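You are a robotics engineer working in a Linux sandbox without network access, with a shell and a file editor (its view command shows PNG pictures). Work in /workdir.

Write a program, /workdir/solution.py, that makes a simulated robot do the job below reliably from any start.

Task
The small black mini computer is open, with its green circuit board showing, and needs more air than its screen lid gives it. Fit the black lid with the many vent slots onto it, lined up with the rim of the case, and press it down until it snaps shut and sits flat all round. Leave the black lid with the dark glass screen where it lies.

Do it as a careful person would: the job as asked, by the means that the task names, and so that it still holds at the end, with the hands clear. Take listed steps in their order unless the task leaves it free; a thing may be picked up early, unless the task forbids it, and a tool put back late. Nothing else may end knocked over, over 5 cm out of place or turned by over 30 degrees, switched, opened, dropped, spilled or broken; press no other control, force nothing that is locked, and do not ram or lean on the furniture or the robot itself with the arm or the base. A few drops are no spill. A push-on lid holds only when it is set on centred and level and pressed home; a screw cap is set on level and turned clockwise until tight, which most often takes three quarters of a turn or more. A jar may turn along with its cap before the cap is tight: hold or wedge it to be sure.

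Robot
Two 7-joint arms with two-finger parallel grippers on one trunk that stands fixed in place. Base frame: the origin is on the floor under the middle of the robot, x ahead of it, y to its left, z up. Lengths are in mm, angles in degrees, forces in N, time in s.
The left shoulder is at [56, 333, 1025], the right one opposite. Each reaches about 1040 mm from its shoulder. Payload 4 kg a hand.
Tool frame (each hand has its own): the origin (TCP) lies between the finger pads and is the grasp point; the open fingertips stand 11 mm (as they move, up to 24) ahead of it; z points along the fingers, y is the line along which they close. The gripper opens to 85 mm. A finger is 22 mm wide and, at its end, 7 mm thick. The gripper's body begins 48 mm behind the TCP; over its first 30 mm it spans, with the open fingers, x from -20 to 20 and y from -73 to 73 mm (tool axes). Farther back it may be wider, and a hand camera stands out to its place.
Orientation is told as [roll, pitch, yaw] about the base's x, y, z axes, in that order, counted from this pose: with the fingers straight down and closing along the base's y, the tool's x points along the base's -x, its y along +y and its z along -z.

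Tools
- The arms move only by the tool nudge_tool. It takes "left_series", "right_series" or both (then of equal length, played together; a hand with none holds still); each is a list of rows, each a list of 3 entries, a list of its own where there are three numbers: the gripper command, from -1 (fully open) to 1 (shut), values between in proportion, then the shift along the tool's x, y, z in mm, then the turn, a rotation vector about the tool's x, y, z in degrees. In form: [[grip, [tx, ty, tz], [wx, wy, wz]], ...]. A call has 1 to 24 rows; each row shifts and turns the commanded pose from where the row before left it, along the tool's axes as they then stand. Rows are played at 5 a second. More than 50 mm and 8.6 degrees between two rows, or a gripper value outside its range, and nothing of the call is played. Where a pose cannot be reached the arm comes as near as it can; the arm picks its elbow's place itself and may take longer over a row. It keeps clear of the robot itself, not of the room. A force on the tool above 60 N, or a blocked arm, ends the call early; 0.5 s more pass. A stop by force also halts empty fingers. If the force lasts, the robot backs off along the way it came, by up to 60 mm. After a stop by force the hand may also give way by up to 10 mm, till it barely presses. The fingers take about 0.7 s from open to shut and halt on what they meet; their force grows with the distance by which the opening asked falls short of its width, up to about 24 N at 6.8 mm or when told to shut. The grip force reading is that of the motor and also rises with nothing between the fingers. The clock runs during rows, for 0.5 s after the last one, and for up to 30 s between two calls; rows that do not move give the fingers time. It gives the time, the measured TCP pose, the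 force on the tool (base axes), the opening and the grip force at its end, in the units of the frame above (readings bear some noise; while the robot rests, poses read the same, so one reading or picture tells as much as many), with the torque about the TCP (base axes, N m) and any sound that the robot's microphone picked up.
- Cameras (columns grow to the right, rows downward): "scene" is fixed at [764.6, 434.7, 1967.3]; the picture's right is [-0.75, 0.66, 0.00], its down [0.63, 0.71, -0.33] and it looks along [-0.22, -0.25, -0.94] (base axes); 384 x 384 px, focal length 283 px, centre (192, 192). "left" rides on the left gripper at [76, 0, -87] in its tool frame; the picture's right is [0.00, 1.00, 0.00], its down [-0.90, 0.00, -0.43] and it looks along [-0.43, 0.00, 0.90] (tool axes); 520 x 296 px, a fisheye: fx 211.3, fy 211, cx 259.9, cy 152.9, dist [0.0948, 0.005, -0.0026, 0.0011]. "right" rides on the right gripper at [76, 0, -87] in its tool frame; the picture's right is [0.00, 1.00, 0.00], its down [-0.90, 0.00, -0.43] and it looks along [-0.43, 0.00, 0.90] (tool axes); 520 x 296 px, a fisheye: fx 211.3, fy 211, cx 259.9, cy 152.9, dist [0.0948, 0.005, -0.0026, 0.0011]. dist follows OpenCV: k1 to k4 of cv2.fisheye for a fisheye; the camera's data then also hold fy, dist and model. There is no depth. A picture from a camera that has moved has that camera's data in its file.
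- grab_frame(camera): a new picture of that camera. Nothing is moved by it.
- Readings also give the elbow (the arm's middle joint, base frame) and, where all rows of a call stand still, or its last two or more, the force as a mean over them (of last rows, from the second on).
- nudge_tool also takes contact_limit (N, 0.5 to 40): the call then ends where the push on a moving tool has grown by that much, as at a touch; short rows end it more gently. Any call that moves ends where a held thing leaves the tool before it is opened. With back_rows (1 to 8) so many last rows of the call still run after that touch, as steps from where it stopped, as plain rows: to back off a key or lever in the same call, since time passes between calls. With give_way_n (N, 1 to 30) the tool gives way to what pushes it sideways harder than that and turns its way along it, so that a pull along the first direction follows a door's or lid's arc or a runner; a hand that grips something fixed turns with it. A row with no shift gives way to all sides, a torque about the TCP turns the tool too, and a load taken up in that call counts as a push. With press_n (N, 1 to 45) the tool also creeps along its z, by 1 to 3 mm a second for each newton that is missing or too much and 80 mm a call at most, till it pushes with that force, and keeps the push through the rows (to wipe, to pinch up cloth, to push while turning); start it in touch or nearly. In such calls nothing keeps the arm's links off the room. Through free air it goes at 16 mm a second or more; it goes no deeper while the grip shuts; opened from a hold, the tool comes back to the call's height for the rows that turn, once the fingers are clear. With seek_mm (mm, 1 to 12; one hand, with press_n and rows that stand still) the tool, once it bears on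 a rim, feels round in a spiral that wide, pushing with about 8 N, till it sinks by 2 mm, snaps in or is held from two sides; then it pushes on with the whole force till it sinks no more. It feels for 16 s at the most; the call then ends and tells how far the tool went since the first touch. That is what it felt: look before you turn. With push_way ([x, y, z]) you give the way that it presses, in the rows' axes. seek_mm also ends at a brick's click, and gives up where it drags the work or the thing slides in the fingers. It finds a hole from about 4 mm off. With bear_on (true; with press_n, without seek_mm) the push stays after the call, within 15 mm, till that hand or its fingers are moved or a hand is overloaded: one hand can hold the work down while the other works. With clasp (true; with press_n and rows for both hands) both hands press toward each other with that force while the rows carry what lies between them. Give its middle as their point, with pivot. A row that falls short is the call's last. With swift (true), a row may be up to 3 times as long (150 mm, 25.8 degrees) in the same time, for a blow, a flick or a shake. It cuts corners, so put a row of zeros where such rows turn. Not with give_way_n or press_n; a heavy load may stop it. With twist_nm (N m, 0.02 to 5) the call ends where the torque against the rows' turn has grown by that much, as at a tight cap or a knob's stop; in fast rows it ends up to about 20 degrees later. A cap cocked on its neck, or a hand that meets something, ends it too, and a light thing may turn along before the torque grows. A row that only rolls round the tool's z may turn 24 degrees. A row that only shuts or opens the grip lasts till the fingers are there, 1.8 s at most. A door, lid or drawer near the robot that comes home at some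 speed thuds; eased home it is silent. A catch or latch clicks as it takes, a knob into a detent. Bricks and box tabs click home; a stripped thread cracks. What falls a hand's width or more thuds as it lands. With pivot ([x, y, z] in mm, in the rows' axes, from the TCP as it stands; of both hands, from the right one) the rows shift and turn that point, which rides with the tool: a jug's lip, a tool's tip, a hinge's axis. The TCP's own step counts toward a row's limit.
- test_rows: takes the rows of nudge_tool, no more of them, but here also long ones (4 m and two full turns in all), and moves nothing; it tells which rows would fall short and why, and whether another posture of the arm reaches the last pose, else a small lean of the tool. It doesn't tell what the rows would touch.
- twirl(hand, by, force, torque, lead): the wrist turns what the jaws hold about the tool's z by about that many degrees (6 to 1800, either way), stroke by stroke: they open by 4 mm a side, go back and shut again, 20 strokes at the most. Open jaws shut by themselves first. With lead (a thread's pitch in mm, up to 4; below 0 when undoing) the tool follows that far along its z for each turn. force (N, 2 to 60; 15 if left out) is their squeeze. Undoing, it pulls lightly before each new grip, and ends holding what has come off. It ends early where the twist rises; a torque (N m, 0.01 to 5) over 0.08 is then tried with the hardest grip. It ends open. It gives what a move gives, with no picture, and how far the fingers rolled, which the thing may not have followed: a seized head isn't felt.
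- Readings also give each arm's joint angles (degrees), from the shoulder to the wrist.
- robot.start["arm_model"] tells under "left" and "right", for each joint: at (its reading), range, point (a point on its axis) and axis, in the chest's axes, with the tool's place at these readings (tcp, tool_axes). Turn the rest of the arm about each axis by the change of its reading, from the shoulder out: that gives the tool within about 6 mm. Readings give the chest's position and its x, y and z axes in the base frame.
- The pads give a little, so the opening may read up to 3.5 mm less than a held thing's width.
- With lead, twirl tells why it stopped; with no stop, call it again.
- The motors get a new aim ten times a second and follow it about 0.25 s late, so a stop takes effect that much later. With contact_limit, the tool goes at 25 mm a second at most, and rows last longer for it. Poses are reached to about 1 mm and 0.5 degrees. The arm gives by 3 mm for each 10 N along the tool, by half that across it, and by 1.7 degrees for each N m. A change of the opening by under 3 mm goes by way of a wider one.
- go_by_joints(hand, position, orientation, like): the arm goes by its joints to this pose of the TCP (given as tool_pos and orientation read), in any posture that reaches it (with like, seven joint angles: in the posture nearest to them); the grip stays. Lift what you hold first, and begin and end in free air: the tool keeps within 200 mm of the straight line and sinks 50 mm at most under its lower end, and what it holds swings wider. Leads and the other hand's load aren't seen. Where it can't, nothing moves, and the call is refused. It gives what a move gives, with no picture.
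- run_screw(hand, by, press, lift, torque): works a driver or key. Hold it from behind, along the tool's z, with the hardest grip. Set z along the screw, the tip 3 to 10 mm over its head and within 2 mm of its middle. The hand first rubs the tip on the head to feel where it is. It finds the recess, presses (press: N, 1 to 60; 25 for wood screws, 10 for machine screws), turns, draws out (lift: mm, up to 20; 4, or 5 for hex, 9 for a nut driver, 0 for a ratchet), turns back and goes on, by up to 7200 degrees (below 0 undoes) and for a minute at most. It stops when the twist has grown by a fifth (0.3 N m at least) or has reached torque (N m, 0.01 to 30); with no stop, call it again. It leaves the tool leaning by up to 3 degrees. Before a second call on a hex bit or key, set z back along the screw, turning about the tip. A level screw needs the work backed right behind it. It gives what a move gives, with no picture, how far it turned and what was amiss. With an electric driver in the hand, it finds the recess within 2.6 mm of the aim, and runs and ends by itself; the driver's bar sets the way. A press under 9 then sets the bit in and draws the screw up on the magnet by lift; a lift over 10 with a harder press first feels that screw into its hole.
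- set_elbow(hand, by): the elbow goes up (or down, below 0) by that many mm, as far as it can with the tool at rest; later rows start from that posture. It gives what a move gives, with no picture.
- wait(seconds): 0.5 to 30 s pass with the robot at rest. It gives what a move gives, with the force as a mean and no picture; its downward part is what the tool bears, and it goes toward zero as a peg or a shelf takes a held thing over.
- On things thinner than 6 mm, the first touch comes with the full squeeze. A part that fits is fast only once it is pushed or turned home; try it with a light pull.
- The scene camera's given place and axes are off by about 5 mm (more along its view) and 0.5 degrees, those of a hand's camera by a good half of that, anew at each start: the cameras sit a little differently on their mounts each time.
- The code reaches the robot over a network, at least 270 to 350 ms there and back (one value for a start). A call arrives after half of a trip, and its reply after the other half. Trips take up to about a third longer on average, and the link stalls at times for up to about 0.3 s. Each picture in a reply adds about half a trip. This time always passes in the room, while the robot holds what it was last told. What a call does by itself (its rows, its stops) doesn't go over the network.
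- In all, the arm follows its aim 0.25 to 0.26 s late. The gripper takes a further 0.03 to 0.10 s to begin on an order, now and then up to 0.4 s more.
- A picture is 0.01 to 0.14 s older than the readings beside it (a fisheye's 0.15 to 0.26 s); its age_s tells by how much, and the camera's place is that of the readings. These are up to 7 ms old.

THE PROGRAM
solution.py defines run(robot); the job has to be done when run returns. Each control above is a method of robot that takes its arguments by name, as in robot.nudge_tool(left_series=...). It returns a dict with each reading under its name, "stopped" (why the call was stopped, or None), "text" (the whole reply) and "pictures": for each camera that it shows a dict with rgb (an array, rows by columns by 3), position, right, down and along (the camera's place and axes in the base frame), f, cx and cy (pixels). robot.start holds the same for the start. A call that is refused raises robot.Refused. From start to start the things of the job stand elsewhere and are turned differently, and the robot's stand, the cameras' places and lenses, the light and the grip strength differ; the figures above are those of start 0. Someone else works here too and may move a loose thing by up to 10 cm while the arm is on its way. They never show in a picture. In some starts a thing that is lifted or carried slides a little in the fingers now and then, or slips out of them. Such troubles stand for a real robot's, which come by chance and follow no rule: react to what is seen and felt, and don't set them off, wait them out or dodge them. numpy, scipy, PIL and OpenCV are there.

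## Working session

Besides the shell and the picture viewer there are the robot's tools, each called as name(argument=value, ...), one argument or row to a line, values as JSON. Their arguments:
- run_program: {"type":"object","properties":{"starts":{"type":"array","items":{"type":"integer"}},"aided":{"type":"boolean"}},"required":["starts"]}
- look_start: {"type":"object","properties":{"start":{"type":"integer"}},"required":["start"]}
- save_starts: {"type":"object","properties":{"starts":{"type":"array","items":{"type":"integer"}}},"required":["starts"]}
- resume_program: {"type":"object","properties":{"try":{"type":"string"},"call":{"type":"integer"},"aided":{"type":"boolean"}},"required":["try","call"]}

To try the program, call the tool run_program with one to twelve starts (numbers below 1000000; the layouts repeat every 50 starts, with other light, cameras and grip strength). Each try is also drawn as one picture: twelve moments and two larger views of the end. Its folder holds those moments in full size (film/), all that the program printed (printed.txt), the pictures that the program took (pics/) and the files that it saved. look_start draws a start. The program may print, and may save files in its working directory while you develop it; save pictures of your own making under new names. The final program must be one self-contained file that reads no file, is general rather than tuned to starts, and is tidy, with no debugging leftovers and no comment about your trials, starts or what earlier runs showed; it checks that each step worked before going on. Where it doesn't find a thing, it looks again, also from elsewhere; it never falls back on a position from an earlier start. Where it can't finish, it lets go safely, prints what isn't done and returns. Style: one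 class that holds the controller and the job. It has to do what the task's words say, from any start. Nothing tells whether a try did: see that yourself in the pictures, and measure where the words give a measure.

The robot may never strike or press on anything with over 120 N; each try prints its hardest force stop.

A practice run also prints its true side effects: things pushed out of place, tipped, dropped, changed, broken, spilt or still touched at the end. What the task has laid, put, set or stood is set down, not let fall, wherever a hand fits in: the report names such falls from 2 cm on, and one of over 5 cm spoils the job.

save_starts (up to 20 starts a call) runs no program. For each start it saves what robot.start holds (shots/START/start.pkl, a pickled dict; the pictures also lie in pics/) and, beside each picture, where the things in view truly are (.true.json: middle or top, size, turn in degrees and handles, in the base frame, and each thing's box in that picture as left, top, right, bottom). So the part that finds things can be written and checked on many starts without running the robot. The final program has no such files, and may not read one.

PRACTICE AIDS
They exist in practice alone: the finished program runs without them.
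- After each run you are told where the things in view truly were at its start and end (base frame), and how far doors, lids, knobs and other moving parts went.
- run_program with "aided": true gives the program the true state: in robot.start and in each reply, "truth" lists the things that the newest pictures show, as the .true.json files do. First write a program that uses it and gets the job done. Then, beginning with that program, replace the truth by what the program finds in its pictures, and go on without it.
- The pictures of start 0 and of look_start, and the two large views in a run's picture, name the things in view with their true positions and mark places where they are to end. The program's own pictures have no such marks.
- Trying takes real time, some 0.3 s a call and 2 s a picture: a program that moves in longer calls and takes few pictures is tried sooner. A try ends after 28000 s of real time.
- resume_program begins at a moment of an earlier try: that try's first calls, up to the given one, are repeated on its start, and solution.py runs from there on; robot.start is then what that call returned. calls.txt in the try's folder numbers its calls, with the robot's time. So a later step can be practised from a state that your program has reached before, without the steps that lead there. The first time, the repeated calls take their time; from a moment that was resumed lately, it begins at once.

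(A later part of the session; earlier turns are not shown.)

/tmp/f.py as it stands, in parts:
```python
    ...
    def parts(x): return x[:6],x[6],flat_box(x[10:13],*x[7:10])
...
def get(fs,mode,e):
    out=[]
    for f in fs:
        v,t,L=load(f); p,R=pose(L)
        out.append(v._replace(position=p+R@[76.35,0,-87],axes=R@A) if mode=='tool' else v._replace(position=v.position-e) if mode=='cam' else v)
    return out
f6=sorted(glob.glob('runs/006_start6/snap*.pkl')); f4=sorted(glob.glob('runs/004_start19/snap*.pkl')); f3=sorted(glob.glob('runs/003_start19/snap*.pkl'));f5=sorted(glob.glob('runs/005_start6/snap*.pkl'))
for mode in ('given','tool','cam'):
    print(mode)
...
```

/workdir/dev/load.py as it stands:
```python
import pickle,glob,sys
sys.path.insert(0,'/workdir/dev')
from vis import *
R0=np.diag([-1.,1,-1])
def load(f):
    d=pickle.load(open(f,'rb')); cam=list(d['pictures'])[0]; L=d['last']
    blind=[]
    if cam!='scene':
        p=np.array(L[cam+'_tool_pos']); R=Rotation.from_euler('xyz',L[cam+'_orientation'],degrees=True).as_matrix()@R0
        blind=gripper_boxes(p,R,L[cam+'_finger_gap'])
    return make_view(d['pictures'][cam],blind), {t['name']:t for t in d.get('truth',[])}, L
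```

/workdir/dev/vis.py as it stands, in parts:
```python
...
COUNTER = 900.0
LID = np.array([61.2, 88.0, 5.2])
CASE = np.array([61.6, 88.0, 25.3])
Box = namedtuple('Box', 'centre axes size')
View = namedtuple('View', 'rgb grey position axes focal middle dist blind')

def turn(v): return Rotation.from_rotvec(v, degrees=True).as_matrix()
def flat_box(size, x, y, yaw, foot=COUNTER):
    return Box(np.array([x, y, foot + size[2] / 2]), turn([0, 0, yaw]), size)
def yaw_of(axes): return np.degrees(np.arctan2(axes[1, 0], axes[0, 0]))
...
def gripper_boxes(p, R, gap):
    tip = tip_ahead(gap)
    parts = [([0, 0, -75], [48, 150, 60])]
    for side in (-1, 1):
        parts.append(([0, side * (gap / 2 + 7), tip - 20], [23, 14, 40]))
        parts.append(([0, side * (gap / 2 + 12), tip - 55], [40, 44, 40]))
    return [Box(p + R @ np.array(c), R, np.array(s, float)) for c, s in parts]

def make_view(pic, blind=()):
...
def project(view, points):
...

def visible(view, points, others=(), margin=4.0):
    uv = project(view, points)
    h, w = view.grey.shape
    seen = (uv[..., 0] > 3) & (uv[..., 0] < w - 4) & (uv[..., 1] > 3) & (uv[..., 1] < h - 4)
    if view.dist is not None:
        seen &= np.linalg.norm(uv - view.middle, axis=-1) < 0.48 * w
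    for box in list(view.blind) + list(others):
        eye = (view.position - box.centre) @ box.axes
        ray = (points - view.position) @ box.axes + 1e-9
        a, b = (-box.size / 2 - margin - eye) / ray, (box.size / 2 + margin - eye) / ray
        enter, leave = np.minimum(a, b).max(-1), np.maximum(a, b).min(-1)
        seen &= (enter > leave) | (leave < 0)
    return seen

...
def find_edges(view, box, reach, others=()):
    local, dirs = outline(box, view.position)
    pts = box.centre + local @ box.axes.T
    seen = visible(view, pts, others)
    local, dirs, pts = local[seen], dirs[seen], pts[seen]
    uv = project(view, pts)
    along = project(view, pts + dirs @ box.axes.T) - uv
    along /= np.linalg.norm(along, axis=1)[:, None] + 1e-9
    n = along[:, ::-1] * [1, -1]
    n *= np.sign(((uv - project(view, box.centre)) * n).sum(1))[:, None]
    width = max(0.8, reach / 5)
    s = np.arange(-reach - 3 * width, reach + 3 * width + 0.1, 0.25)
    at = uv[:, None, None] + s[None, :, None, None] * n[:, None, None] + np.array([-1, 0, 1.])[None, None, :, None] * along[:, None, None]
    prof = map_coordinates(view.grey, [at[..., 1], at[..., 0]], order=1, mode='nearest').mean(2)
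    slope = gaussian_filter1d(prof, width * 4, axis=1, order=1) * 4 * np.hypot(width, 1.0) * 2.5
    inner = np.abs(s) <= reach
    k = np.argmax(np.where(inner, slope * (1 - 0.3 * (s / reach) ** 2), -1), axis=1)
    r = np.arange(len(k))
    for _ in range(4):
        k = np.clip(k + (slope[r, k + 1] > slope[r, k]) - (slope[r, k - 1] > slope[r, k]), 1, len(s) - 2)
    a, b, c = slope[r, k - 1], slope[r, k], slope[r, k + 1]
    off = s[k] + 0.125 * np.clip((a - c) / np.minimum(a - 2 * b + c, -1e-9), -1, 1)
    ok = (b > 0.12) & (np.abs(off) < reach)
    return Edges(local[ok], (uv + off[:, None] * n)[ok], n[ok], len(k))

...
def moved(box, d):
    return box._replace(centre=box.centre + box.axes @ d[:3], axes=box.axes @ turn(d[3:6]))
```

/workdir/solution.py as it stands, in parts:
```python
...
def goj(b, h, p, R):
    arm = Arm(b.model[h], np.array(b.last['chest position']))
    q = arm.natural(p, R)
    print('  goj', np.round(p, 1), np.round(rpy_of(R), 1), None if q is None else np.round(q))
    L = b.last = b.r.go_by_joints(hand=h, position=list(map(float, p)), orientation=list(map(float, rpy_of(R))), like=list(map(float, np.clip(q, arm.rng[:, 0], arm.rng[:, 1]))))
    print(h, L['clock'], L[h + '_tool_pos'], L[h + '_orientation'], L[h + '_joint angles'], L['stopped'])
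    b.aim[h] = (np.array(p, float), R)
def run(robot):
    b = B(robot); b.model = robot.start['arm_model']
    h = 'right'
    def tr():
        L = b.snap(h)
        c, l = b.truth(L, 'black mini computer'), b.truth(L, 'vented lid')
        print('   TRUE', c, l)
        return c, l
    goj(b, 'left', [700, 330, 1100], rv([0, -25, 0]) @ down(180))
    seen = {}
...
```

```bash
cd /workdir; python3 - <<'E'
s=open('dev/vis.py').read()
s=s.replace("""    parts = [([0, 0, -75], [48, 150, 60])]
    for side in (-1, 1):
        parts.append(([0, side * (gap / 2 + 7), tip - 20], [23, 14, 40]))
        parts.append(([0, side * (gap / 2 + 12), tip - 55], [40, 44, 40]))
""","""    parts = [([0, 0, -90], [48, 150, 60])]
    for side in (-1, 1):
        parts.append(([0, side * (gap / 2 + 5), tip - 19], [22, 10, 38]))
        parts.append(([0, side * (gap / 2 + 14), tip - 57], [36, 32, 36]))
""").replace("margin=4.0","margin=3.0")
s=s.replace("prof = map_coordinates(view.grey, [at[..., 1], at[..., 0]], order=1, mode='nearest').mean(2)","prof = map_coordinates(view.grey ** GAM, [at[..., 1], at[..., 0]], order=1, mode='nearest').mean(2)")
s+='''
import os
GAM = float(os.environ.get('GAM', 2.0))
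CELL = 2.0
GRID = np.stack(np.meshgrid(np.arange(380, 1080, CELL), np.arange(-600, 700, CELL), indexing='ij'), -1)
def top_view(view, height, others=()):
    pts = np.dstack([GRID, np.full(GRID.shape[:2], height)])
    uv = project(view, pts).astype(np.float32)
    seen = visible(view, pts, others)
    rgb = cv2.remap(view.rgb, uv[..., 0], uv[..., 1], cv2.INTER_LINEAR) * seen[..., None]
    ground = cv2.morphologyEx(cv2.blur(rgb.mean(2), (5, 5)), cv2.MORPH_CLOSE, np.ones((71, 71), np.uint8))
    return rgb / np.clip(cv2.blur(ground, (21, 21)), 0.7, 1.05)[..., None], seen

def plate(size, yaw, grow):
    a = np.arange(-34, 35) * CELL
    p = np.stack(np.meshgrid(a, a, indexing='ij'), -1) @ turn([0, 0, yaw])[:2, :2]
    return np.clip((size[:2] / 2 + grow - np.abs(p)).min(-1) / CELL + 0.5, 0, 1).astype(np.float32)

def candidates(view, size, others=()):
    rgb, seen = top_view(view, COUNTER + size[2] * 0.6, others)
    r, g, b = np.moveaxis(rgb, 2, 0)
    dark = ((np.clip((0.8 - rgb.mean(2)) / 0.3, 0, 1) - 0.5) * seen).astype(np.float32)
    green = (np.clip(((g - r) / (g + r + 0.1) - 0.1) / 0.15, 0, 1) * (g > b)).astype(np.float32)
    yaws = np.arange(0, 180, 5)
    scores = []
    for yaw in yaws:
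        inside, ring = plate(size, yaw, 0), plate(size, yaw, 9) - plate(size, yaw, 1)
        scores.append(cv2.filter2D(dark, -1, inside / inside.sum() - ring / ring.sum()))
    tint = cv2.GaussianBlur(green, (0, 0), 20 / CELL)
    score, best = np.max(scores, 0), np.argmax(scores, 0)
    score = score + (np.minimum(tint, 0.25) * 3 - 0.6 if size is CASE else -2 * tint)
    out = []
    while score.max() > 0.4 and len(out) < 4:
        k = np.unravel_index(np.argmax(score), score.shape)
        out.append((score[k], flat_box(size, *GRID[k], yaws[best[k]])))
        score[np.linalg.norm(GRID - GRID[k], axis=2) < 55] = 0
    return out

def bare(view):
    rgb, seen = top_view(view, COUNTER)
    rgb = cv2.blur(rgb, (3, 3))
    grey = rgb.mean(2)
    taken = (grey < 0.68) | (np.ptp(rgb, axis=2) > 0.11 * grey)
    taken = cv2.morphologyEx(taken.astype(np.uint8), cv2.MORPH_OPEN, np.ones((3, 3), np.uint8))
    return rgb, cv2.distanceTransform(1 - taken, cv2.DIST_L2, 5) * CELL

def face(view, box, step=0.5):
    u, v = np.meshgrid(np.arange(-24, 24, step), np.arange(-34, 34, step))
    uv = project(view, box.centre + np.dstack([u, v, np.full(u.shape, box.size[2] / 2)]) @ box.axes.T)
    return map_coordinates(view.grey, [uv[..., 1], uv[..., 0]], order=1)
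'''
open('dev/vis.py','w').write(s)
E
sed -i "s/for mode in ('given','tool','cam')/for mode in ('tool',)/" /tmp/f.py; for g in 1 1.6 2.2; do GAM=$g python3 /tmp/f.py; done
cat > /tmp/g.py <<'E'
import sys,json,time; sys.path.insert(0,'/workdir/dev')
from load import *
np.set_printoptions(precision=2,suppress=True,linewidth=200)
ims=[];fc=[]
for s in range(20):
    d=pickle.load(open(f'shots/{s}/start.pkl','rb')); t={t['name']:t for t in json.load(open(f'shots/{s}/pics/000_scene.true.json'))['things']}
    v=make_view(d['pictures']['scene']); t0=time.time()
    c=t['black mini computer']
    cs=candidates(v,CASE)
    print(s,'case',[(round(float(sc),2),(b.centre-c['centre'])[:2].tolist(),round((yaw_of(b.axes)-c['yaw']+90)%180-90)) for sc,b in cs], end=' lid ')
    ls=candidates(v,LID)
    for sc,b in ls:
        f=face(v,b,2.); hp=f-cv2.GaussianBlur(f,(0,0),3)
        print('(%.2f %d %d %d tex %.3f m %.2f)'%(sc,*b.centre[:2],round(yaw_of(b.axes)),hp[2:-2,2:-2].std(),f.mean()),end=' ')
    print()
    rgb,dist=bare(v)
    im=(np.clip(rgb,0,1)*220).astype(np.uint8)[:,:,::-1].copy(); im[dist==0,2]=255; im[dist>60,1]=255
    ims.append(cv2.resize(im[:,100:600],None,fx=.55,fy=.55,interpolation=cv2.INTER_AREA))
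print(time.time()-t0)
cv2.imwrite('/tmp/m.png',np.vstack([np.hstack(ims[i:i+4]) for i in range(0,20,4)]))
E
python3 /tmp/g.py
```

```text
tool
  mount [-0.97 -2.1   0.8   0.06 -0.2   0.44] bias -0.23 pose [ 730.1  -150.17   -0.38] size [61.2 88.   5.2] med 0.163
  mount [-1.16 -1.84  2.    0.33 -0.14  0.34] bias 0.02 pose [ 730.09 -150.16   -0.27] size [61.08 87.98  3.54] med 0.164
  mount [-0.46 -2.03 -1.26 -0.69 -0.13 -0.1 ] bias -0.34 pose [ 730.27 -199.87   -0.05] size [61.2 88.   5.2] med 0.168
  mount [-0.44 -2.02 -1.27 -0.68 -0.14 -0.1 ] bias -0.25 pose [ 730.27 -199.9    -0.05] size [61.08 88.08  5.01] med 0.154
  mount [ 0.07 -0.25  0.82 -0.02 -0.34 -0.05] bias -1.02 pose [540.65 -46.06  76.91] size [61.6 88.  25.3] med 0.266
  mount [-0.46 -2.03 -1.26 -0.69 -0.13 -0.1 ] bias -0.81 pose [539.85 -46.2   77.  ] size [61.27 88.21 26.31] med 0.335
  mount [-0.46 -2.03 -1.26 -0.69 -0.13 -0.1 ] bias -0.31 pose [599.36 -20.25  80.55] size [61.3  87.42 25.52] med 0.246
tool
  mount [-1.03 -2.01  0.82  0.09 -0.19  0.42] bias -0.1 pose [ 730.1  -150.18   -0.35] size [61.2 88.   5.2] med 0.17
  mount [-1.14 -1.79  1.85  0.32 -0.15  0.34] bias 0.04 pose [ 730.1  -150.17   -0.27] size [61.2  88.09  3.77] med 0.175
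  mount [-0.59 -2.03 -1.41 -0.7  -0.09 -0.11] bias -0.13 pose [ 730.27 -199.86   -0.03] size [61.2 88.   5.2] med 0.163
  mount [-0.53 -2.07 -1.53 -0.71 -0.1  -0.11] bias -0.11 pose [ 730.28 -199.88   -0.04] size [61.12 88.13  5.24] med 0.159
  mount [-0.2  -0.4   0.48 -0.05 -0.25 -0.04] bias -0.65 pose [540.52 -46.13  76.95] size [61.6 88.  25.3] med 0.264
  mount [-0.59 -2.03 -1.41 -0.7  -0.09 -0.11] bias -0.53 pose [539.85 -46.25  77.05] size [61.24 88.16 26.41] med 0.358
  mount [-0.59 -2.03 -1.41 -0.7  -0.09 -0.11] bias -0.2 pose [598.35 -25.59  80.61] size [50.66 87.48 25.99] med 0.402
tool
  mount [-1.06 -1.96  0.83  0.11 -0.18  0.4 ] bias 0.01 pose [ 730.09 -150.18   -0.33] size [61.2 88.   5.2] med 0.169
  mount [-1.13 -1.77  1.73  0.31 -0.16  0.33] bias 0.08 pose [ 730.1  -150.18   -0.27] size [61.29 88.19  3.91] med 0.176
  mount [-0.68 -2.04 -1.49 -0.7  -0.05 -0.13] bias 0.03 pose [ 730.27 -199.85   -0.01] size [61.2 88.   5.2] med 0.163
  mount [-0.59 -2.1  -1.7  -0.74 -0.08 -0.12] bias -0.0 pose [ 730.29 -199.87   -0.03] size [61.19 88.21  5.36] med 0.158
  mount [-0.3  -0.42  0.42 -0.06 -0.24 -0.04] bias -0.45 pose [540.54 -46.19  76.99] size [61.6 88.  25.3] med 0.277
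  mount [-0.68 -2.04 -1.49 -0.7  -0.05 -0.13] bias -0.28 pose [539.85 -46.41  77.11] size [61.43 88.21 26.23] med 0.351
  mount [-0.68 -2.04 -1.49 -0.7  -0.05 -0.13] bias -2.87 pose [597.71 -26.08  81.21] size [60.87 83.45 10.37] med 3.349
0 case [(0.86, [8.0, 7.0], 3)] lid (0.95 1004 -114 0 tex 0.015 m 0.35) (0.92 836 -192 0 tex 0.082 m 0.40) (0.66 836 206 175 tex 0.109 m 0.44) (0.60 934 64 90 tex 0.059 m 0.29) 
1 case [(0.72, [-17.0, 9.0], -85)] lid (0.97 772 -200 0 tex 0.027 m 0.19) (0.95 940 -120 0 tex 0.016 m 0.34) (0.57 888 290 90 tex 0.038 m 0.13) (0.56 872 132 90 tex 0.079 m 0.35) 
2 case [(0.8, [-2.0, 3.0], -1)] lid (0.95 1000 -118 0 tex 0.017 m 0.34) (0.90 830 -198 0 tex 0.144 m 0.39) (0.58 828 204 175 tex 0.205 m 0.49) (0.57 928 62 90 tex 0.104 m 0.30) 
3 case [(0.77, [4.0, -4.0], 1)] lid (0.92 780 -204 0 tex 0.122 m 0.24) (0.79 948 -126 0 tex 0.016 m 0.33) (0.59 892 292 165 tex 0.088 m 0.17) (0.59 782 194 175 tex 0.205 m 0.45) 
4 case [(0.7, [12.0, 14.0], 14)] lid (0.98 732 -148 0 tex 0.066 m 0.21) (0.44 436 282 0 tex 0.016 m 0.28) 
5 case [(0.75, [2.0, 2.0], -3)] lid (0.97 944 -170 0 tex 0.015 m 0.34) (0.91 774 -248 0 tex 0.117 m 0.39) (0.59 778 150 175 tex 0.169 m 0.45) (0.56 880 84 85 tex 0.098 m 0.32) 
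6 case [(0.74, [7.0, 3.0], 72)] lid (0.97 732 -140 0 tex 0.092 m 0.20) (0.54 898 -60 0 tex 0.071 m 0.28) (0.48 814 128 0 tex 0.146 m 0.36) 
7 case [(0.7, [23.0, 0.0], -84)] lid (0.98 956 -74 0 tex 0.019 m 0.35) (0.92 786 -154 0 tex 0.128 m 0.32) (0.58 902 336 90 tex 0.038 m 0.18) (0.58 786 244 175 tex 0.197 m 0.41) 
8 case [(0.79, [1.0, 6.0], 2)] lid (0.98 950 -66 0 tex 0.017 m 0.34) (0.93 780 -146 0 tex 0.110 m 0.31) (0.60 896 346 90 tex 0.040 m 0.17) (0.58 984 698 95 tex 0.008 m 0.22) 
9 case [(0.74, [11.0, 1.0], 86)] lid (0.98 776 -254 0 tex 0.050 m 0.19) (0.59 896 234 85 tex 0.038 m 0.13) (0.58 944 -174 0 tex 0.051 m 0.36) (0.56 876 80 90 tex 0.111 m 0.44) 
10 case [(0.79, [-6.0, 3.0], 3)] lid (0.96 948 -116 0 tex 0.014 m 0.36) (0.90 778 -198 0 tex 0.107 m 0.39) (0.61 774 202 175 tex 0.132 m 0.46) (0.58 894 296 90 tex 0.039 m 0.22) 
11 case [] lid (0.97 950 -132 0 tex 0.013 m 0.35) (0.94 780 -212 0 tex 0.078 m 0.37) (0.61 780 188 175 tex 0.123 m 0.46) (0.59 882 124 90 tex 0.077 m 0.34) 
12 case [(0.89, [6.0, 3.0], 3)] lid (0.96 958 -168 0 tex 0.018 m 0.36) (0.91 788 -248 0 tex 0.140 m 0.41) (0.67 786 152 175 tex 0.144 m 0.42) (0.60 886 10 90 tex 0.091 m 0.30) 
13 case [(0.74, [-13.0, -8.0], -1)] lid (0.98 768 -210 0 tex 0.050 m 0.20) (0.96 938 -132 0 tex 0.022 m 0.35) (0.52 868 48 90 tex 0.133 m 0.27) 
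14 case [(0.71, [-14.0, 8.0], -85)] lid (0.98 778 -200 0 tex 0.040 m 0.22) (0.53 776 196 5 tex 0.191 m 0.51) (0.46 860 74 0 tex 0.118 m 0.31) (0.41 474 344 0 tex 0.010 m 0.28) 
15 case [(0.83, [9.0, -4.0], -2)] lid (0.95 1010 -120 0 tex 0.015 m 0.35) (0.93 840 -200 0 tex 0.124 m 0.39) (0.63 838 196 175 tex 0.154 m 0.42) (0.61 962 286 85 tex 0.058 m 0.26) 
16 case [(0.75, [-21.0, 5.0], -84)] lid (0.95 774 -148 0 tex 0.049 m 0.20) (0.63 884 354 175 tex 0.069 m 0.13) (0.59 994 358 170 tex 0.051 m 0.16) (0.57 774 252 175 tex 0.197 m 0.44) 
17 case [(0.74, [-12.0, -2.0], 0)] lid (0.95 936 -74 0 tex 0.012 m 0.34) (0.92 764 -152 0 tex 0.077 m 0.39) (0.65 674 698 90 tex 0.030 m 0.21) (0.62 610 698 90 tex 0.010 m 0.25) 
18 case [(0.74, [-5.0, 7.0], 0)] lid (0.97 946 -162 0 tex 0.012 m 0.36) (0.92 776 -242 0 tex 0.075 m 0.36) (0.63 986 262 175 tex 0.047 m 0.21) (0.63 876 258 5 tex 0.056 m 0.12) 
19 case [(0.76, [17.0, -18.0], 15)] lid (0.96 734 -208 0 tex 0.035 m 0.21) 
1.095172643661499
```

View /tmp/m.png

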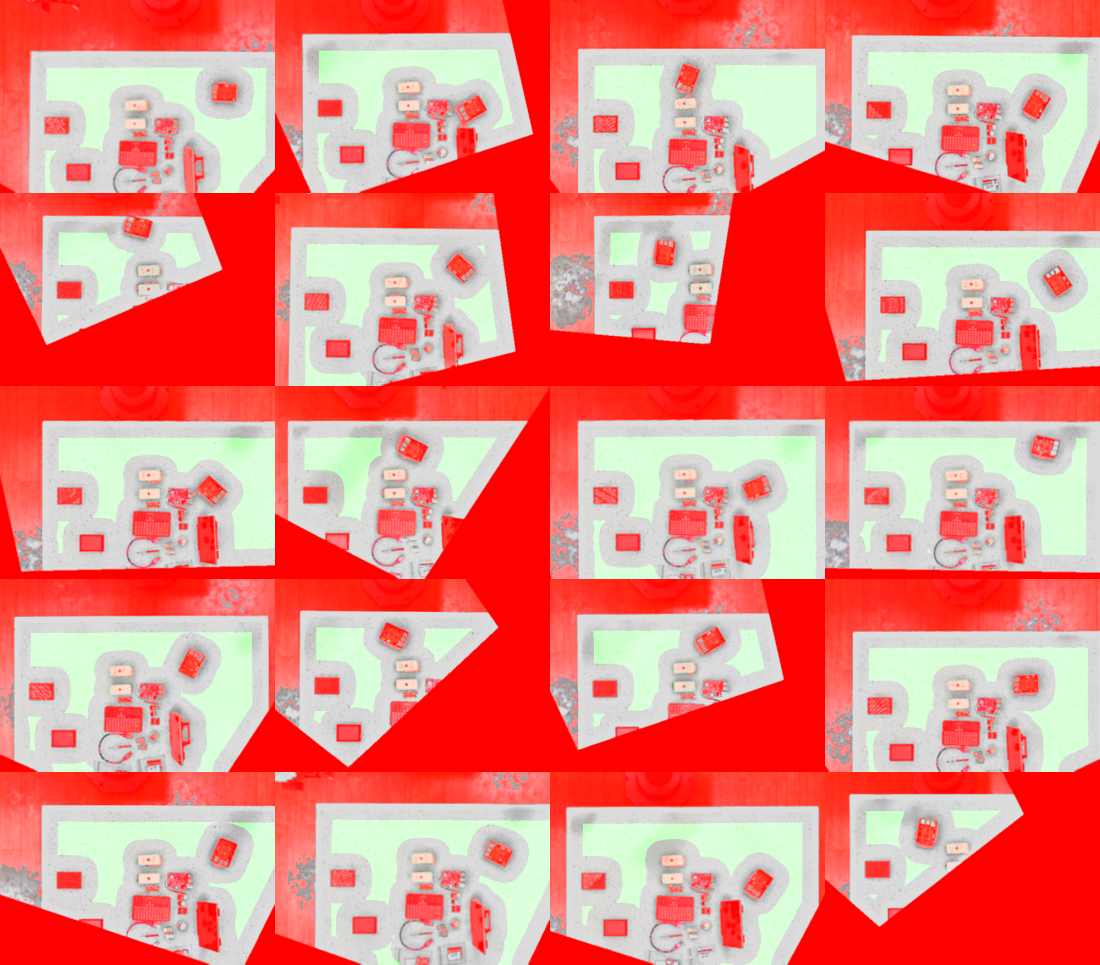

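```bash
cd /workdir; cat > /tmp/h.py <<'E'
import sys,json,time; sys.path.insert(0,'/workdir/dev')
from load import *
ims=[]
def crop(v,c,z):
    b=flat_box(CASE,*c['centre'][:2],c['yaw'])
    u,w=np.meshgrid(np.arange(-55,55,.8),np.arange(-68,68,.8))
    uv=project(v,b.centre+np.dstack([u,w,np.full(u.shape,z)])@b.axes.T).astype(np.float32)
    return (np.clip(cv2.remap(v.rgb,uv[...,0],uv[...,1],cv2.INTER_LINEAR),0,1.1)*230).astype(np.uint8)[:,:,::-1]
for s in range(20):
    d=pickle.load(open(f'shots/{s}/start.pkl','rb')); t={t['name']:t for t in json.load(open(f'shots/{s}/pics/000_scene.true.json'))['things']}
    ims.append(crop(make_view(d['pictures']['scene']),t['black mini computer'],3))
f4=sorted(glob.glob('runs/004_start19/snap*.pkl'))
for f in f4[:6]+f4[-1:]:
    v,t,L=load(f); ims.append(crop(v,t['black mini computer'],3))
cv2.imwrite('/tmp/m.png',np.vstack([np.hstack(ims[i:i+9]) for i in range(0,27,9)]))
E
python3 /tmp/h.py
```

```text
(no output)
```

View /tmp/m.png

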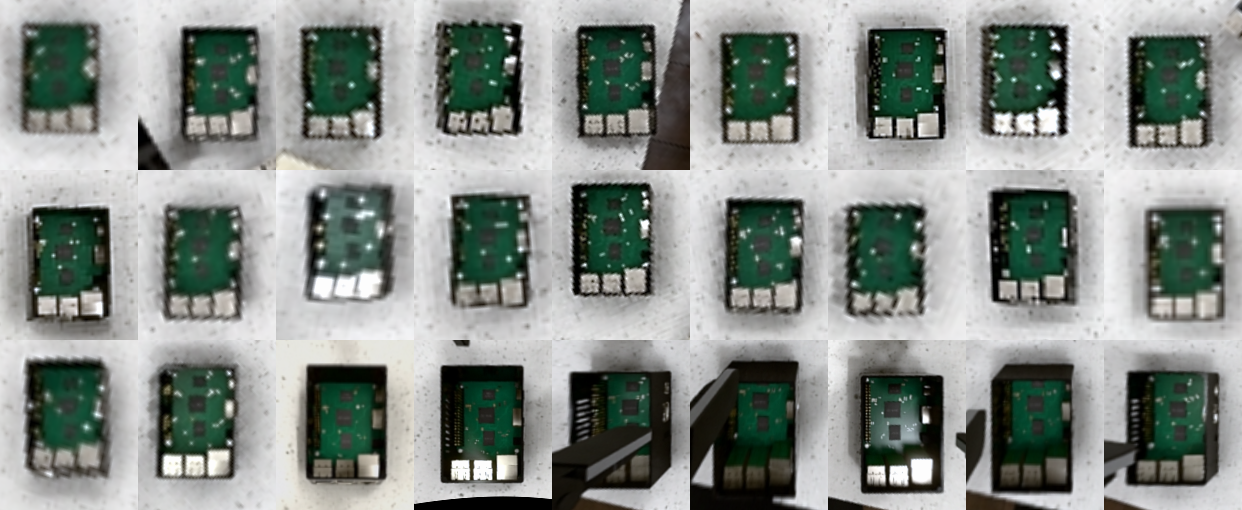

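```bash
cd /workdir; cat > dev/main.py <<'E'
"""Fit the vented lid onto the open mini computer and press it until it snaps shut.

Lengths are in mm, angles in degrees and forces in N; places are in the base frame.
"""
from collections import namedtuple

import cv2
import numpy as np
from scipy.ndimage import gaussian_filter1d, map_coordinates
from scipy.optimize import least_squares
from scipy.spatial.transform import Rotation

HANDS = ("right", "left")
UP = np.array([0.0, 0.0, 1.0])
COUNTER = 900.0                        # height of the counter top
LID = np.array([61.2, 88.0, 5.2])      # width, length and height of the vented lid
CASE = np.array([61.6, 88.0, 25.4])    # the same of the computer's open case
SLOT_PITCH = 6.0                       # spacing of the vent slots across the lid
CATCH = 1.5                            # the lid rests this far over the rim until it snaps
CARRY = COUNTER + 34.0                 # height of the lid's underside on its way
WORK_TOP = COUNTER + 62.0              # highest TCP at which the tool has to stand upright
OPEN, ASTRIDE, HOOK, SHUT = 85.0, 74.0, 40.0, 0.0   # openings of the gripper

CELL = 2.0                             # side of a cell in the plan of the counter
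PLAN = np.stack(np.meshgrid(np.arange(380, 1080, CELL), np.arange(-600, 700, CELL),
                            indexing="ij"), -1)

# How far a fit may shift and turn something along and about its own x, y and z.
FIXED = np.zeros(6)
LYING = np.array([10.0, 10.0, 0.0, 0.0, 0.0, 10.0])
PINCHED = np.array([5.0, 0.5, 1.0, 5.0, 0.3, 0.5])[[1, 0, 2, 3, 4, 5]]
LOOSE = np.array([10.0, 10.0, 2.0, 3.0, 3.0, 10.0])
MOUNTED = np.array([2.0, 2.0, 2.0, 0.3, 0.3, 0.3])

Pose = namedtuple("Pose", "position axes")
Box = namedtuple("Box", "position axes size")
View = namedtuple("View", "position axes rgb focal middle dist blind")
Edges = namedtuple("Edges", "points pixels normals sought")


class Setback(Exception):
    """A step did not work, so the job has to be sized up anew."""


# ---------------------------------------------------------------- geometry

def turn(vector):
    return Rotation.from_rotvec(vector, degrees=True).as_matrix()


def turn_of(matrix):
    return Rotation.from_matrix(matrix).as_rotvec(degrees=True)


def wrap(angle, period=360.0):
    return (angle + period / 2) % period - period / 2


def bearing(vector):
    return np.degrees(np.arctan2(vector[1], vector[0]))


def heading(angle):
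    return turn(angle * UP)[:, 0]


def apart(a, b):
    """Distance between places, seen from above."""
    return np.linalg.norm(a[..., :2] - b[..., :2], axis=-1)


def upright(angle):
    """Tool axes with the fingers straight down and the camera towards this bearing."""
    return turn(angle * UP) @ np.diag([1.0, -1.0, -1.0])


def lying(size, place, yaw, foot=COUNTER):
    return Box(np.array([place[0], place[1], foot + size[2] / 2]), turn(yaw * UP), size)


def yaw_of(thing):
    return bearing(thing.axes[:, 0])


def tilt_of(thing):
    return np.degrees(np.arccos(min(abs(thing.axes[2, 2]), 1.0)))


def shifted(thing, offset):
    return thing._replace(position=thing.position + offset)


def nudged(thing, change):
    """The thing shifted and turned in its own axes."""
    return thing._replace(position=thing.position + thing.axes @ change[:3],
                          axes=thing.axes @ turn(change[3:]))


def grown(box, margin):
    return box._replace(size=box.size + 2 * margin)


def into_frame(frame, thing):
    return thing._replace(position=(thing.position - frame.position) @ frame.axes,
                          axes=frame.axes.T @ thing.axes)


def out_of_frame(frame, thing):
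    return thing._replace(position=frame.position + frame.axes @ thing.position,
                          axes=frame.axes @ thing.axes)


def outside(box, places):
    """How far places lie outside the box's footprint (below 0: inside)."""
    beyond = np.abs((places - box.position[:2]) @ box.axes[:2, :2]) - box.size[:2] / 2
    return np.linalg.norm(np.maximum(beyond, 0), axis=-1) + np.minimum(beyond.max(-1), 0)


def tip_ahead(gap):
    """How far the fingertips stand ahead of the TCP: they swing on links as they shut."""
    return np.sqrt(57.15 ** 2 - (gap / 2 - 4.9) ** 2) - 32.2 - 1.3 * max(0, 1 - gap / 60)


def gripper_boxes(tool, gap):
    """The palm, pads and links that stand in the view of a hand's camera."""
    tip = tip_ahead(gap)
    parts = [([0, 0, -90], [54, 156, 66])]
    for side in (-1, 1):
        parts.append(([0, side * (gap / 2 + 5), tip - 19], [28, 16, 44]))
        parts.append(([0, side * (gap / 2 + 14), tip - 57], [42, 38, 42]))
    return [out_of_frame(tool, Box(np.array(middle), np.eye(3), np.array(size)))
            for middle, size in parts]


# ---------------------------------------------------------------- pictures

def view_of(picture):
    """A picture with its camera, its colours scaled so that the counter is white."""
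    rgb = np.asarray(picture["rgb"], np.float32)
    grey = rgb.mean(2)
    low, high = np.percentile(grey, [80, 95])
    white = np.maximum(rgb[(grey >= low) & (grey <= high)].mean(0), 1)
    axes = np.array([picture["right"], picture["down"], picture["along"]], float).T
    return View(np.array(picture["position"], float), turn(turn_of(axes)), rgb / white,
                np.array([picture["f"], picture.get("fy", picture["f"])]),
                np.array([picture["cx"], picture["cy"]]) - 0.5, picture.get("dist"), [])


def project(view, points):
    local = (points - view.position) @ view.axes
    if view.dist is None:
        return view.middle + view.focal * local[..., :2] / local[..., 2:]
    radius = np.hypot(local[..., 0], local[..., 1]) + 1e-9
    angle = np.arctan2(radius, local[..., 2])
    bent = angle * np.polyval(np.r_[view.dist[::-1], 1.0], angle ** 2)
    return view.middle + view.focal * local[..., :2] * (bent / radius)[..., None]


def visible(view, points):
    """Which points are in the picture, on a line of sight that meets no blind box."""
    pixels = project(view, points)
    extent = np.array(view.rgb.shape[1::-1])
    seen = ((pixels > 3) & (pixels < extent - 4)).all(-1)
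    if view.dist is not None:
        seen &= np.linalg.norm(pixels - view.middle, axis=-1) < 0.48 * extent[0]
    for box in view.blind:
        eye = (view.position - box.position) @ box.axes
        ray = (points - view.position) @ box.axes + 1e-9
        a, b = (-box.size / 2 - eye) / ray, (box.size / 2 - eye) / ray
        enters, leaves = np.minimum(a, b).max(-1), np.maximum(a, b).min(-1)
        seen &= (enters > leaves) | (leaves < 0)
    return seen


def ignoring(view, box):
    return view._replace(blind=view.blind + [box])


def brightness(view, pixels):
    return map_coordinates(view.rgb.mean(2), [pixels[..., 1], pixels[..., 0]], order=1,
                           mode="nearest")


def plan_view(view, height):
    """The picture laid onto the plan at this height, evenly lit, and the cells it covers."""
    points = np.dstack([PLAN, np.full(PLAN.shape[:2], height)])
    pixels = project(view, points).astype(np.float32)
    seen = visible(view, points)
    rgb = cv2.remap(view.rgb, pixels[..., 0], pixels[..., 1], cv2.INTER_LINEAR) * seen[..., None]
    light = cv2.morphologyEx(cv2.blur(rgb.mean(2), (5, 5)), cv2.MORPH_CLOSE, np.ones((71, 71)))
    return rgb / np.clip(cv2.blur(light, (21, 21)), 0.7, 1.05)[..., None], seen


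def bare_cells(view):
    """The cells of the plan in which the view shows nothing but the counter."""
    rgb = cv2.blur(plan_view(view, COUNTER)[0], (3, 3))
    grey = rgb.mean(2)
    taken = (grey < 0.68) | (np.ptp(rgb, axis=2) > 0.11 * grey)
    return cv2.morphologyEx(taken.astype(np.uint8), cv2.MORPH_OPEN, np.ones((3, 3))) == 0


def face(view, box):
    """The brightness over the middle of the box's top, with a value for each mm."""
    across, along = np.meshgrid(np.arange(-24.0, 24.0), np.arange(-32.0, 32.0))
    local = np.dstack([across, along, np.full(across.shape, box.size[2] / 2)])
    return brightness(view, project(view, box.position + local @ box.axes.T))


def slot_share(view, box):
    """How much of the pattern on the box's top repeats as the vent slots do."""
    top = face(view, box)
    top = top - gaussian_filter1d(top, SLOT_PITCH / 2, axis=1)
    wave = np.exp(2j * np.pi * np.arange(top.shape[1]) / SLOT_PITCH)
    return 2 * np.mean(np.abs((top * wave).mean(1)) ** 2) / (top.var() + 1e-4)


def roughness(view, box):
    """Contrast on the box's top: tells slots from glass where they are too fine to count."""
    top = face(view, box)
    return (top - cv2.GaussianBlur(top, (0, 0), 6))[4:-4, 4:-4].std() / (top.mean() + 0.01)


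def candidates(view, size):
    """Dark oblongs that may be the case (green inside) or the vented lid, the best first."""
    rgb, seen = plan_view(view, COUNTER + 0.6 * size[2])
    red, green, blue = np.moveaxis(rgb, 2, 0)
    board = np.clip((green - red - 0.04) / 0.06, 0, 1) * (green > blue - 0.02)
    board = cv2.GaussianBlur(board, (0, 0), 20 / CELL)
    dark = np.clip((0.7 - rgb.mean(2)) / 0.25, 0, 1) * seen
    dark = (cv2.morphologyEx(dark, cv2.MORPH_CLOSE, np.ones((9, 9))) - 0.5) * seen

    patch = PLAN[:69, :69] - PLAN[34, 34]
    yaws = np.arange(0, 180, 5)
    matches = []
    for yaw in yaws:
        beyond = outside(lying(size, (0, 0), yaw), patch)
        inside, ring = beyond < 0, (beyond > 1) & (beyond < 9)
        matches.append(cv2.filter2D(dark, -1, inside / inside.sum() - ring / ring.sum()))
    score, best = np.max(matches, 0), np.argmax(matches, 0)
    score += 3 * np.minimum(board, 0.25) - 0.7 if size is CASE else -2 * board

    found = []
    while score.max() > 0.4 and len(found) < 3:
        cell = np.unravel_index(np.argmax(score), score.shape)
        box = lying(size, PLAN[cell], yaws[best[cell]])
        found.append((score[cell] + 3 * min(roughness(view, box), 0.12), box))
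        score[apart(PLAN, PLAN[cell]) < 55] = 0
    return [box for _, box in sorted(found, key=lambda entry: -entry[0])]


def outline(box, eye):
    """Points on the box's outline as seen from the eye, and its direction, in box axes."""
    half = box.size / 2
    eye = (eye - box.position) @ box.axes
    points, directions = [], []
    for k in np.flatnonzero(half > 4):
        i, j = (k + 1) % 3, (k + 2) % 3
        rounding = 0.5 if k == 2 else 0.0
        for a, b in ((-1, -1), (-1, 1), (1, -1), (1, 1)):
            if (a * eye[i] > half[i]) != (b * eye[j] > half[j]):
                line = np.zeros((int(half[k]) - 3, 3))
                line[:, i], line[:, j] = a * (half[i] - rounding), b * (half[j] - rounding)
                line[:, k] = np.linspace(4 - half[k], half[k] - 4, len(line))
                points.extend(line)
                directions.extend([np.eye(3)[k]] * len(line))
    return np.array(points), np.array(directions)


def find_edges(view, box, reach):
    """Steps from dark to bright within so many pixels of the box's outline."""
    local, directions = outline(box, view.position)
    points = box.position + local @ box.axes.T
    seen = visible(view, points)
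    pixels = project(view, points)
    along = project(view, points + directions @ box.axes.T) - pixels
    along /= np.linalg.norm(along, axis=1, keepdims=True) + 1e-9
    normals = along[:, ::-1] * [1, -1]
    normals *= np.sign(((pixels - project(view, box.position)) * normals).sum(1))[:, None]

    blur = max(0.8, reach / 8)
    steps = np.arange(-reach - 3 * blur, reach + 3 * blur, 0.1)
    across = pixels[:, None] + steps[None, :, None] * normals[:, None]
    profile = np.mean([brightness(view, across + k * along[:, None]) for k in (-1, 0, 1)], 0)
    # The logarithm favours the black wall over its shadow; linear light places it truly.
    profile = np.log(profile + 0.15) / 2 if reach > 3 else profile ** 2
    slope = gaussian_filter1d(profile, 10 * blur, axis=1, order=1) * 25 * np.hypot(blur, 1)
    peak = np.argmax(slope * (np.abs(steps) <= reach) * (1 - 0.3 * (steps / reach) ** 2), axis=1)
    good = seen & (slope[np.arange(len(peak)), peak] > 0.1) & (np.abs(steps[peak]) < reach - 0.2)
    pixels = pixels + steps[peak, None] * normals
    return Edges(local[good], pixels[good], normals[good], seen.sum())


def fit_box(views, guess, freedom, mount_freedom=FIXED):
    """Fit a dark box's outline to the views of one camera, and that camera's mount with it.

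    Gives the box, the change of the mount and the share of the outline that was found.
    """
    scale = np.r_[freedom, mount_freedom, 0.5]
    free = np.flatnonzero(scale)

    def unpack(values):
        change = np.zeros(len(scale))
        change[free] = values * scale[free]
        return nudged(guess, change[:6]), change[6:12], change[12]

    def errors(values, found):
        box, mount, bloom = unpack(values)
        return np.concatenate([
            ((edges.pixels - project(nudged(view, mount), box.position + edges.points @ box.axes.T))
             * edges.normals).sum(1) - bloom for view, edges in zip(views, found)])

    values = np.zeros(len(free))
    for reach in (12, 7, 4, 2):
        box, mount, _ = unpack(values)
        found = [find_edges(nudged(view, mount), box, reach) for view in views]
        values = least_squares(lambda v: np.r_[errors(v, found), v], values, loss="cauchy",
                               f_scale=reach / 4, max_nfev=20).x
    sought = max(sum(edges.sought for edges in found), 35)
    return *unpack(values)[:2], np.sum(np.abs(errors(values, found)) < 1.0) / sought


def recognise(view, guess):
    """The part at or around the guessed place on the counter, or None."""
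    def confirmed(start):
        box, _, share = fit_box([view], start, LYING)
        if share > 0.7 and (box.size is CASE or slot_share(view, box) > 0.2):
            return box

    return confirmed(guess) or next(filter(None, map(confirmed, candidates(view, guess.size))), None)


# ---------------------------------------------------------------- the job

class LidFitter:
    """Drives the two arms and does the job."""

    def __init__(self, robot):
        self.robot = robot
        self.readings = robot.start
        self.aim = {hand: self.tool(hand) for hand in HANDS}    # commanded tool poses
        self.opening = dict.fromkeys(HANDS, OPEN)
        self.camera = {}          # pose of each hand's camera in its tool frame
        self.calibrated = set()
        self.shoulder = {}
        for hand in HANDS:
            view = into_frame(self.tool(hand), view_of(robot.start["pictures"][hand]))
            self.camera[hand] = Pose(view.position, view.axes)
            model = robot.start["arm_model"][hand]
            joints = np.array(model["point"])
            self.shoulder[hand] = robot.start["chest position"] + np.r_[joints[0, :2], joints[1, 2]]
        self.arm_length = np.linalg.norm(np.diff(joints[1::2], axis=0), axis=1).sum() - 5
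        self.hand_length = np.linalg.norm(model["tcp"] - joints[5])
        rise = WORK_TOP + self.hand_length - self.shoulder[hand][2]
        self.upright_reach = np.sqrt(self.arm_length ** 2 - rise ** 2)
        self.lid = self.case = None    # as last measured
        self.held = None               # the lid in the frame of the tool that holds it
        self.bare = None               # cells of the plan that hold nothing but the two parts
        self.snapped = False

    # ---- readings and moves

    def tool(self, hand):
        angles = Rotation.from_euler("xyz", self.readings[f"{hand}_orientation"], degrees=True)
        return Pose(np.array(self.readings[f"{hand}_tool_pos"], float),
                    angles.as_matrix() @ upright(180))

    def gap(self, hand):
        return self.readings[f"{hand}_finger_gap"]

    def outward(self, hand, place):
        return bearing(place[:2] - self.shoulder[hand][:2])

    def nearest_hand(self, box):
        return min(HANDS, key=lambda hand: apart(box.position, self.shoulder[hand]))

    def reaches(self, hand, places, margin=0.0):
        """Whether the hand can work at these places with its tool upright."""
        return apart(places, self.shoulder[hand]) <= self.upright_reach - margin

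    def lengthwise(self, hand, box):
        """The bearing along the box that keeps the wrist in the middle of its range."""
        outward = self.outward(hand, box.position)
        return outward + wrap(yaw_of(box) + 90 - outward, 180)

    def leaning(self, hand, point, offset, angle, towards, spare=0.0):
        """The pose that brings a point of the tool to a point of the room, or None.

        The fingers slant towards the given bearing no more than the arm's length asks.
        """
        for lean in range(46):
            axes = turn(lean * np.cross(heading(towards), UP)) @ upright(angle)
            position = point - axes @ offset
            wrist = position - self.hand_length * axes[:, 2]
            if np.linalg.norm(wrist - self.shoulder[hand]) <= self.arm_length - spare:
                return Pose(position, axes)
        return None

    def play(self, hand, poses, **options):
        """Send the tool through the poses; gives why it stopped early, or None."""
        grip = 1 - 2 * self.opening[hand] / OPEN
        for first in range(0, len(poses), 24):
            chain = [self.aim[hand]] + poses[first:first + 24]
            steps = [into_frame(a, b) for a, b in zip(chain, chain[1:])]
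            rows = [[grip, step.position.tolist(), turn_of(step.axes).tolist()] for step in steps]
            self.readings = self.robot.nudge_tool(**{f"{hand}_series": rows}, **options)
            self.snapped |= "snap" in str(self.readings.get("heard"))
            stopped = self.readings["stopped"]
            if "out of reach" in self.readings["text"]:
                stopped = stopped or "the arm fell short"
            if stopped and "row's line" in stopped:
                way = chain[-1].position - chain[0].position
                gone = (self.tool(hand).position - chain[0].position) @ way / (way @ way + 1e-9)
                self.aim[hand] = shifted(chain[0], gone * way)
            elif stopped:
                self.aim[hand] = self.tool(hand)
            else:
                self.aim[hand] = chain[-1]
            if self.held and self.gap(hand) < LID[0] - 4:
                self.held = self.lid = None
                raise Setback("the lid slipped out of the fingers")
            if stopped:
                return stopped
        return None

    def path(self, hand, goal, step):
        """Poses on the straight way to the goal; the wrist rolls the way its range allows."""
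        start = self.aim[hand]
        outward = [self.outward(hand, pose.position) for pose in (start, goal)]
        roll = [wrap(yaw_of(pose) - out) for pose, out in zip((start, goal), outward)]
        spin = outward[1] + roll[1] - outward[0] - roll[0]
        rest = turn_of(goal.axes @ (start.axes @ turn(-spin * UP)).T)
        way = goal.position - start.position
        count = int(max(np.linalg.norm(way) / step, (abs(spin) + np.linalg.norm(rest)) / 8)) + 1
        return [Pose(start.position + t * way, turn(t * rest) @ start.axes @ turn(-t * spin * UP))
                for t in np.arange(1, count + 1) / count]

    def glide(self, hand, goal, step=35.0):
        """Move through free air and come to rest."""
        stopped = self.play(hand, self.path(hand, goal, step) + [goal])
        if stopped:
            raise Setback(f"the {hand} hand did not get through: {stopped}")

    def feel(self, hand, goal, step=1.0, force=4.0):
        """Move slowly until something pushes back; tells whether something did."""
        return self.play(hand, self.path(hand, goal, step), contact_limit=force) is not None

    def rise(self, hand, height):
        """Go straight up until the fingertips are at least this high."""
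        climb = height + tip_ahead(self.gap(hand)) - self.aim[hand].position[2]
        if climb > 0:
            self.play(hand, self.path(hand, shifted(self.aim[hand], climb * UP), 6.0))

    def set_opening(self, hand, opening):
        self.opening[hand] = opening
        self.play(hand, [self.aim[hand]] * 2)

    def park(self, hand):
        """Bring the hand back beside the trunk, with the elbow straight up."""
        shoulder = self.shoulder[hand]
        home = Pose(np.array([shoulder[0] + 290, 1.3 * shoulder[1], COUNTER + 200]), upright(0))
        if np.linalg.norm(self.aim[hand].position - home.position) < 1:
            return
        if self.aim[hand].position[2] < COUNTER + 170:
            self.play(hand, self.path(hand, home, 40.0))
        self.readings = self.robot.go_by_joints(hand=hand, position=home.position.tolist(),
                                                orientation=[0, 0, 180],
                                                like=[-19, 0, 0, 95, 0, 85, 0])
        self.aim[hand] = self.tool(hand) if self.readings["stopped"] else home

    # ---- looking

    def picture(self, hand):
        view = view_of(self.robot.grab_frame(camera=hand)["pictures"][hand])
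        camera = out_of_frame(self.tool(hand), self.camera[hand])
        return view._replace(position=camera.position, axes=camera.axes,
                             blind=gripper_boxes(self.tool(hand), self.gap(hand)))

    def look(self, hand, box, distance, angle):
        """A picture from this far over the box, with the camera towards this bearing."""
        self.park(HANDS[1 - HANDS.index(hand)])
        top = box.position + UP * box.size[2] / 2
        pose = self.leaning(hand, top, np.array([0.25 * distance, 0, distance]), angle,
                            self.outward(hand, top), spare=8)
        if pose is None:
            raise Setback("the place to be looked at is too far away")
        self.opening[hand] = OPEN
        self.glide(hand, pose)
        return self.picture(hand)

    def inspect(self, hand, guess):
        """Measure a part on the counter from close by; gives None if it is not around there.

        A hand's first measurement also finds how its camera sits, from views all round.
        """
        outward = self.outward(hand, guess.position)
        for _ in range(3):
            views = [self.look(hand, guess, 120, outward)]
            guess = recognise(views[0], guess)
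            if guess is None:
                return None
            fresh = hand not in self.calibrated
            angle = self.lengthwise(hand, guess)
            side = np.copysign(90, angle - outward)
            for roll in (outward - side, outward + side, angle) if fresh else (angle,):
                views.append(self.look(hand, guess, 55, roll))
            box, mount, _ = fit_box(views, guess, LYING, MOUNTED if fresh else FIXED)
            checks = [fit_box([nudged(view, mount)], box, LYING) for view in views]
            if all(share > 0.6 and apart(own.position, box.position) < 2 for own, _, share in checks):
                self.camera[hand] = nudged(self.camera[hand], mount)
                self.calibrated.add(hand)
                return box
        return None

    def search(self, size, guesses):
        """Inspect the likely places of a part, then look over the counter with the hands."""
        sweep = [lying(size, (x, y), 0) for y in (-250, -50, 200, 400) for x in (620, 770)]
        for guess in guesses + sweep:
            hand = self.nearest_hand(guess)
            if self.reaches(hand, guess.position, margin=-270):
                box = self.inspect(hand, guess)
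                if box:
                    return box
        raise Setback(f"the {'open computer' if size is CASE else 'vented lid'} was not found")

    def survey(self):
        """Find the lid, the case and the bare counter; measure what is new or has moved."""
        for hand in HANDS:
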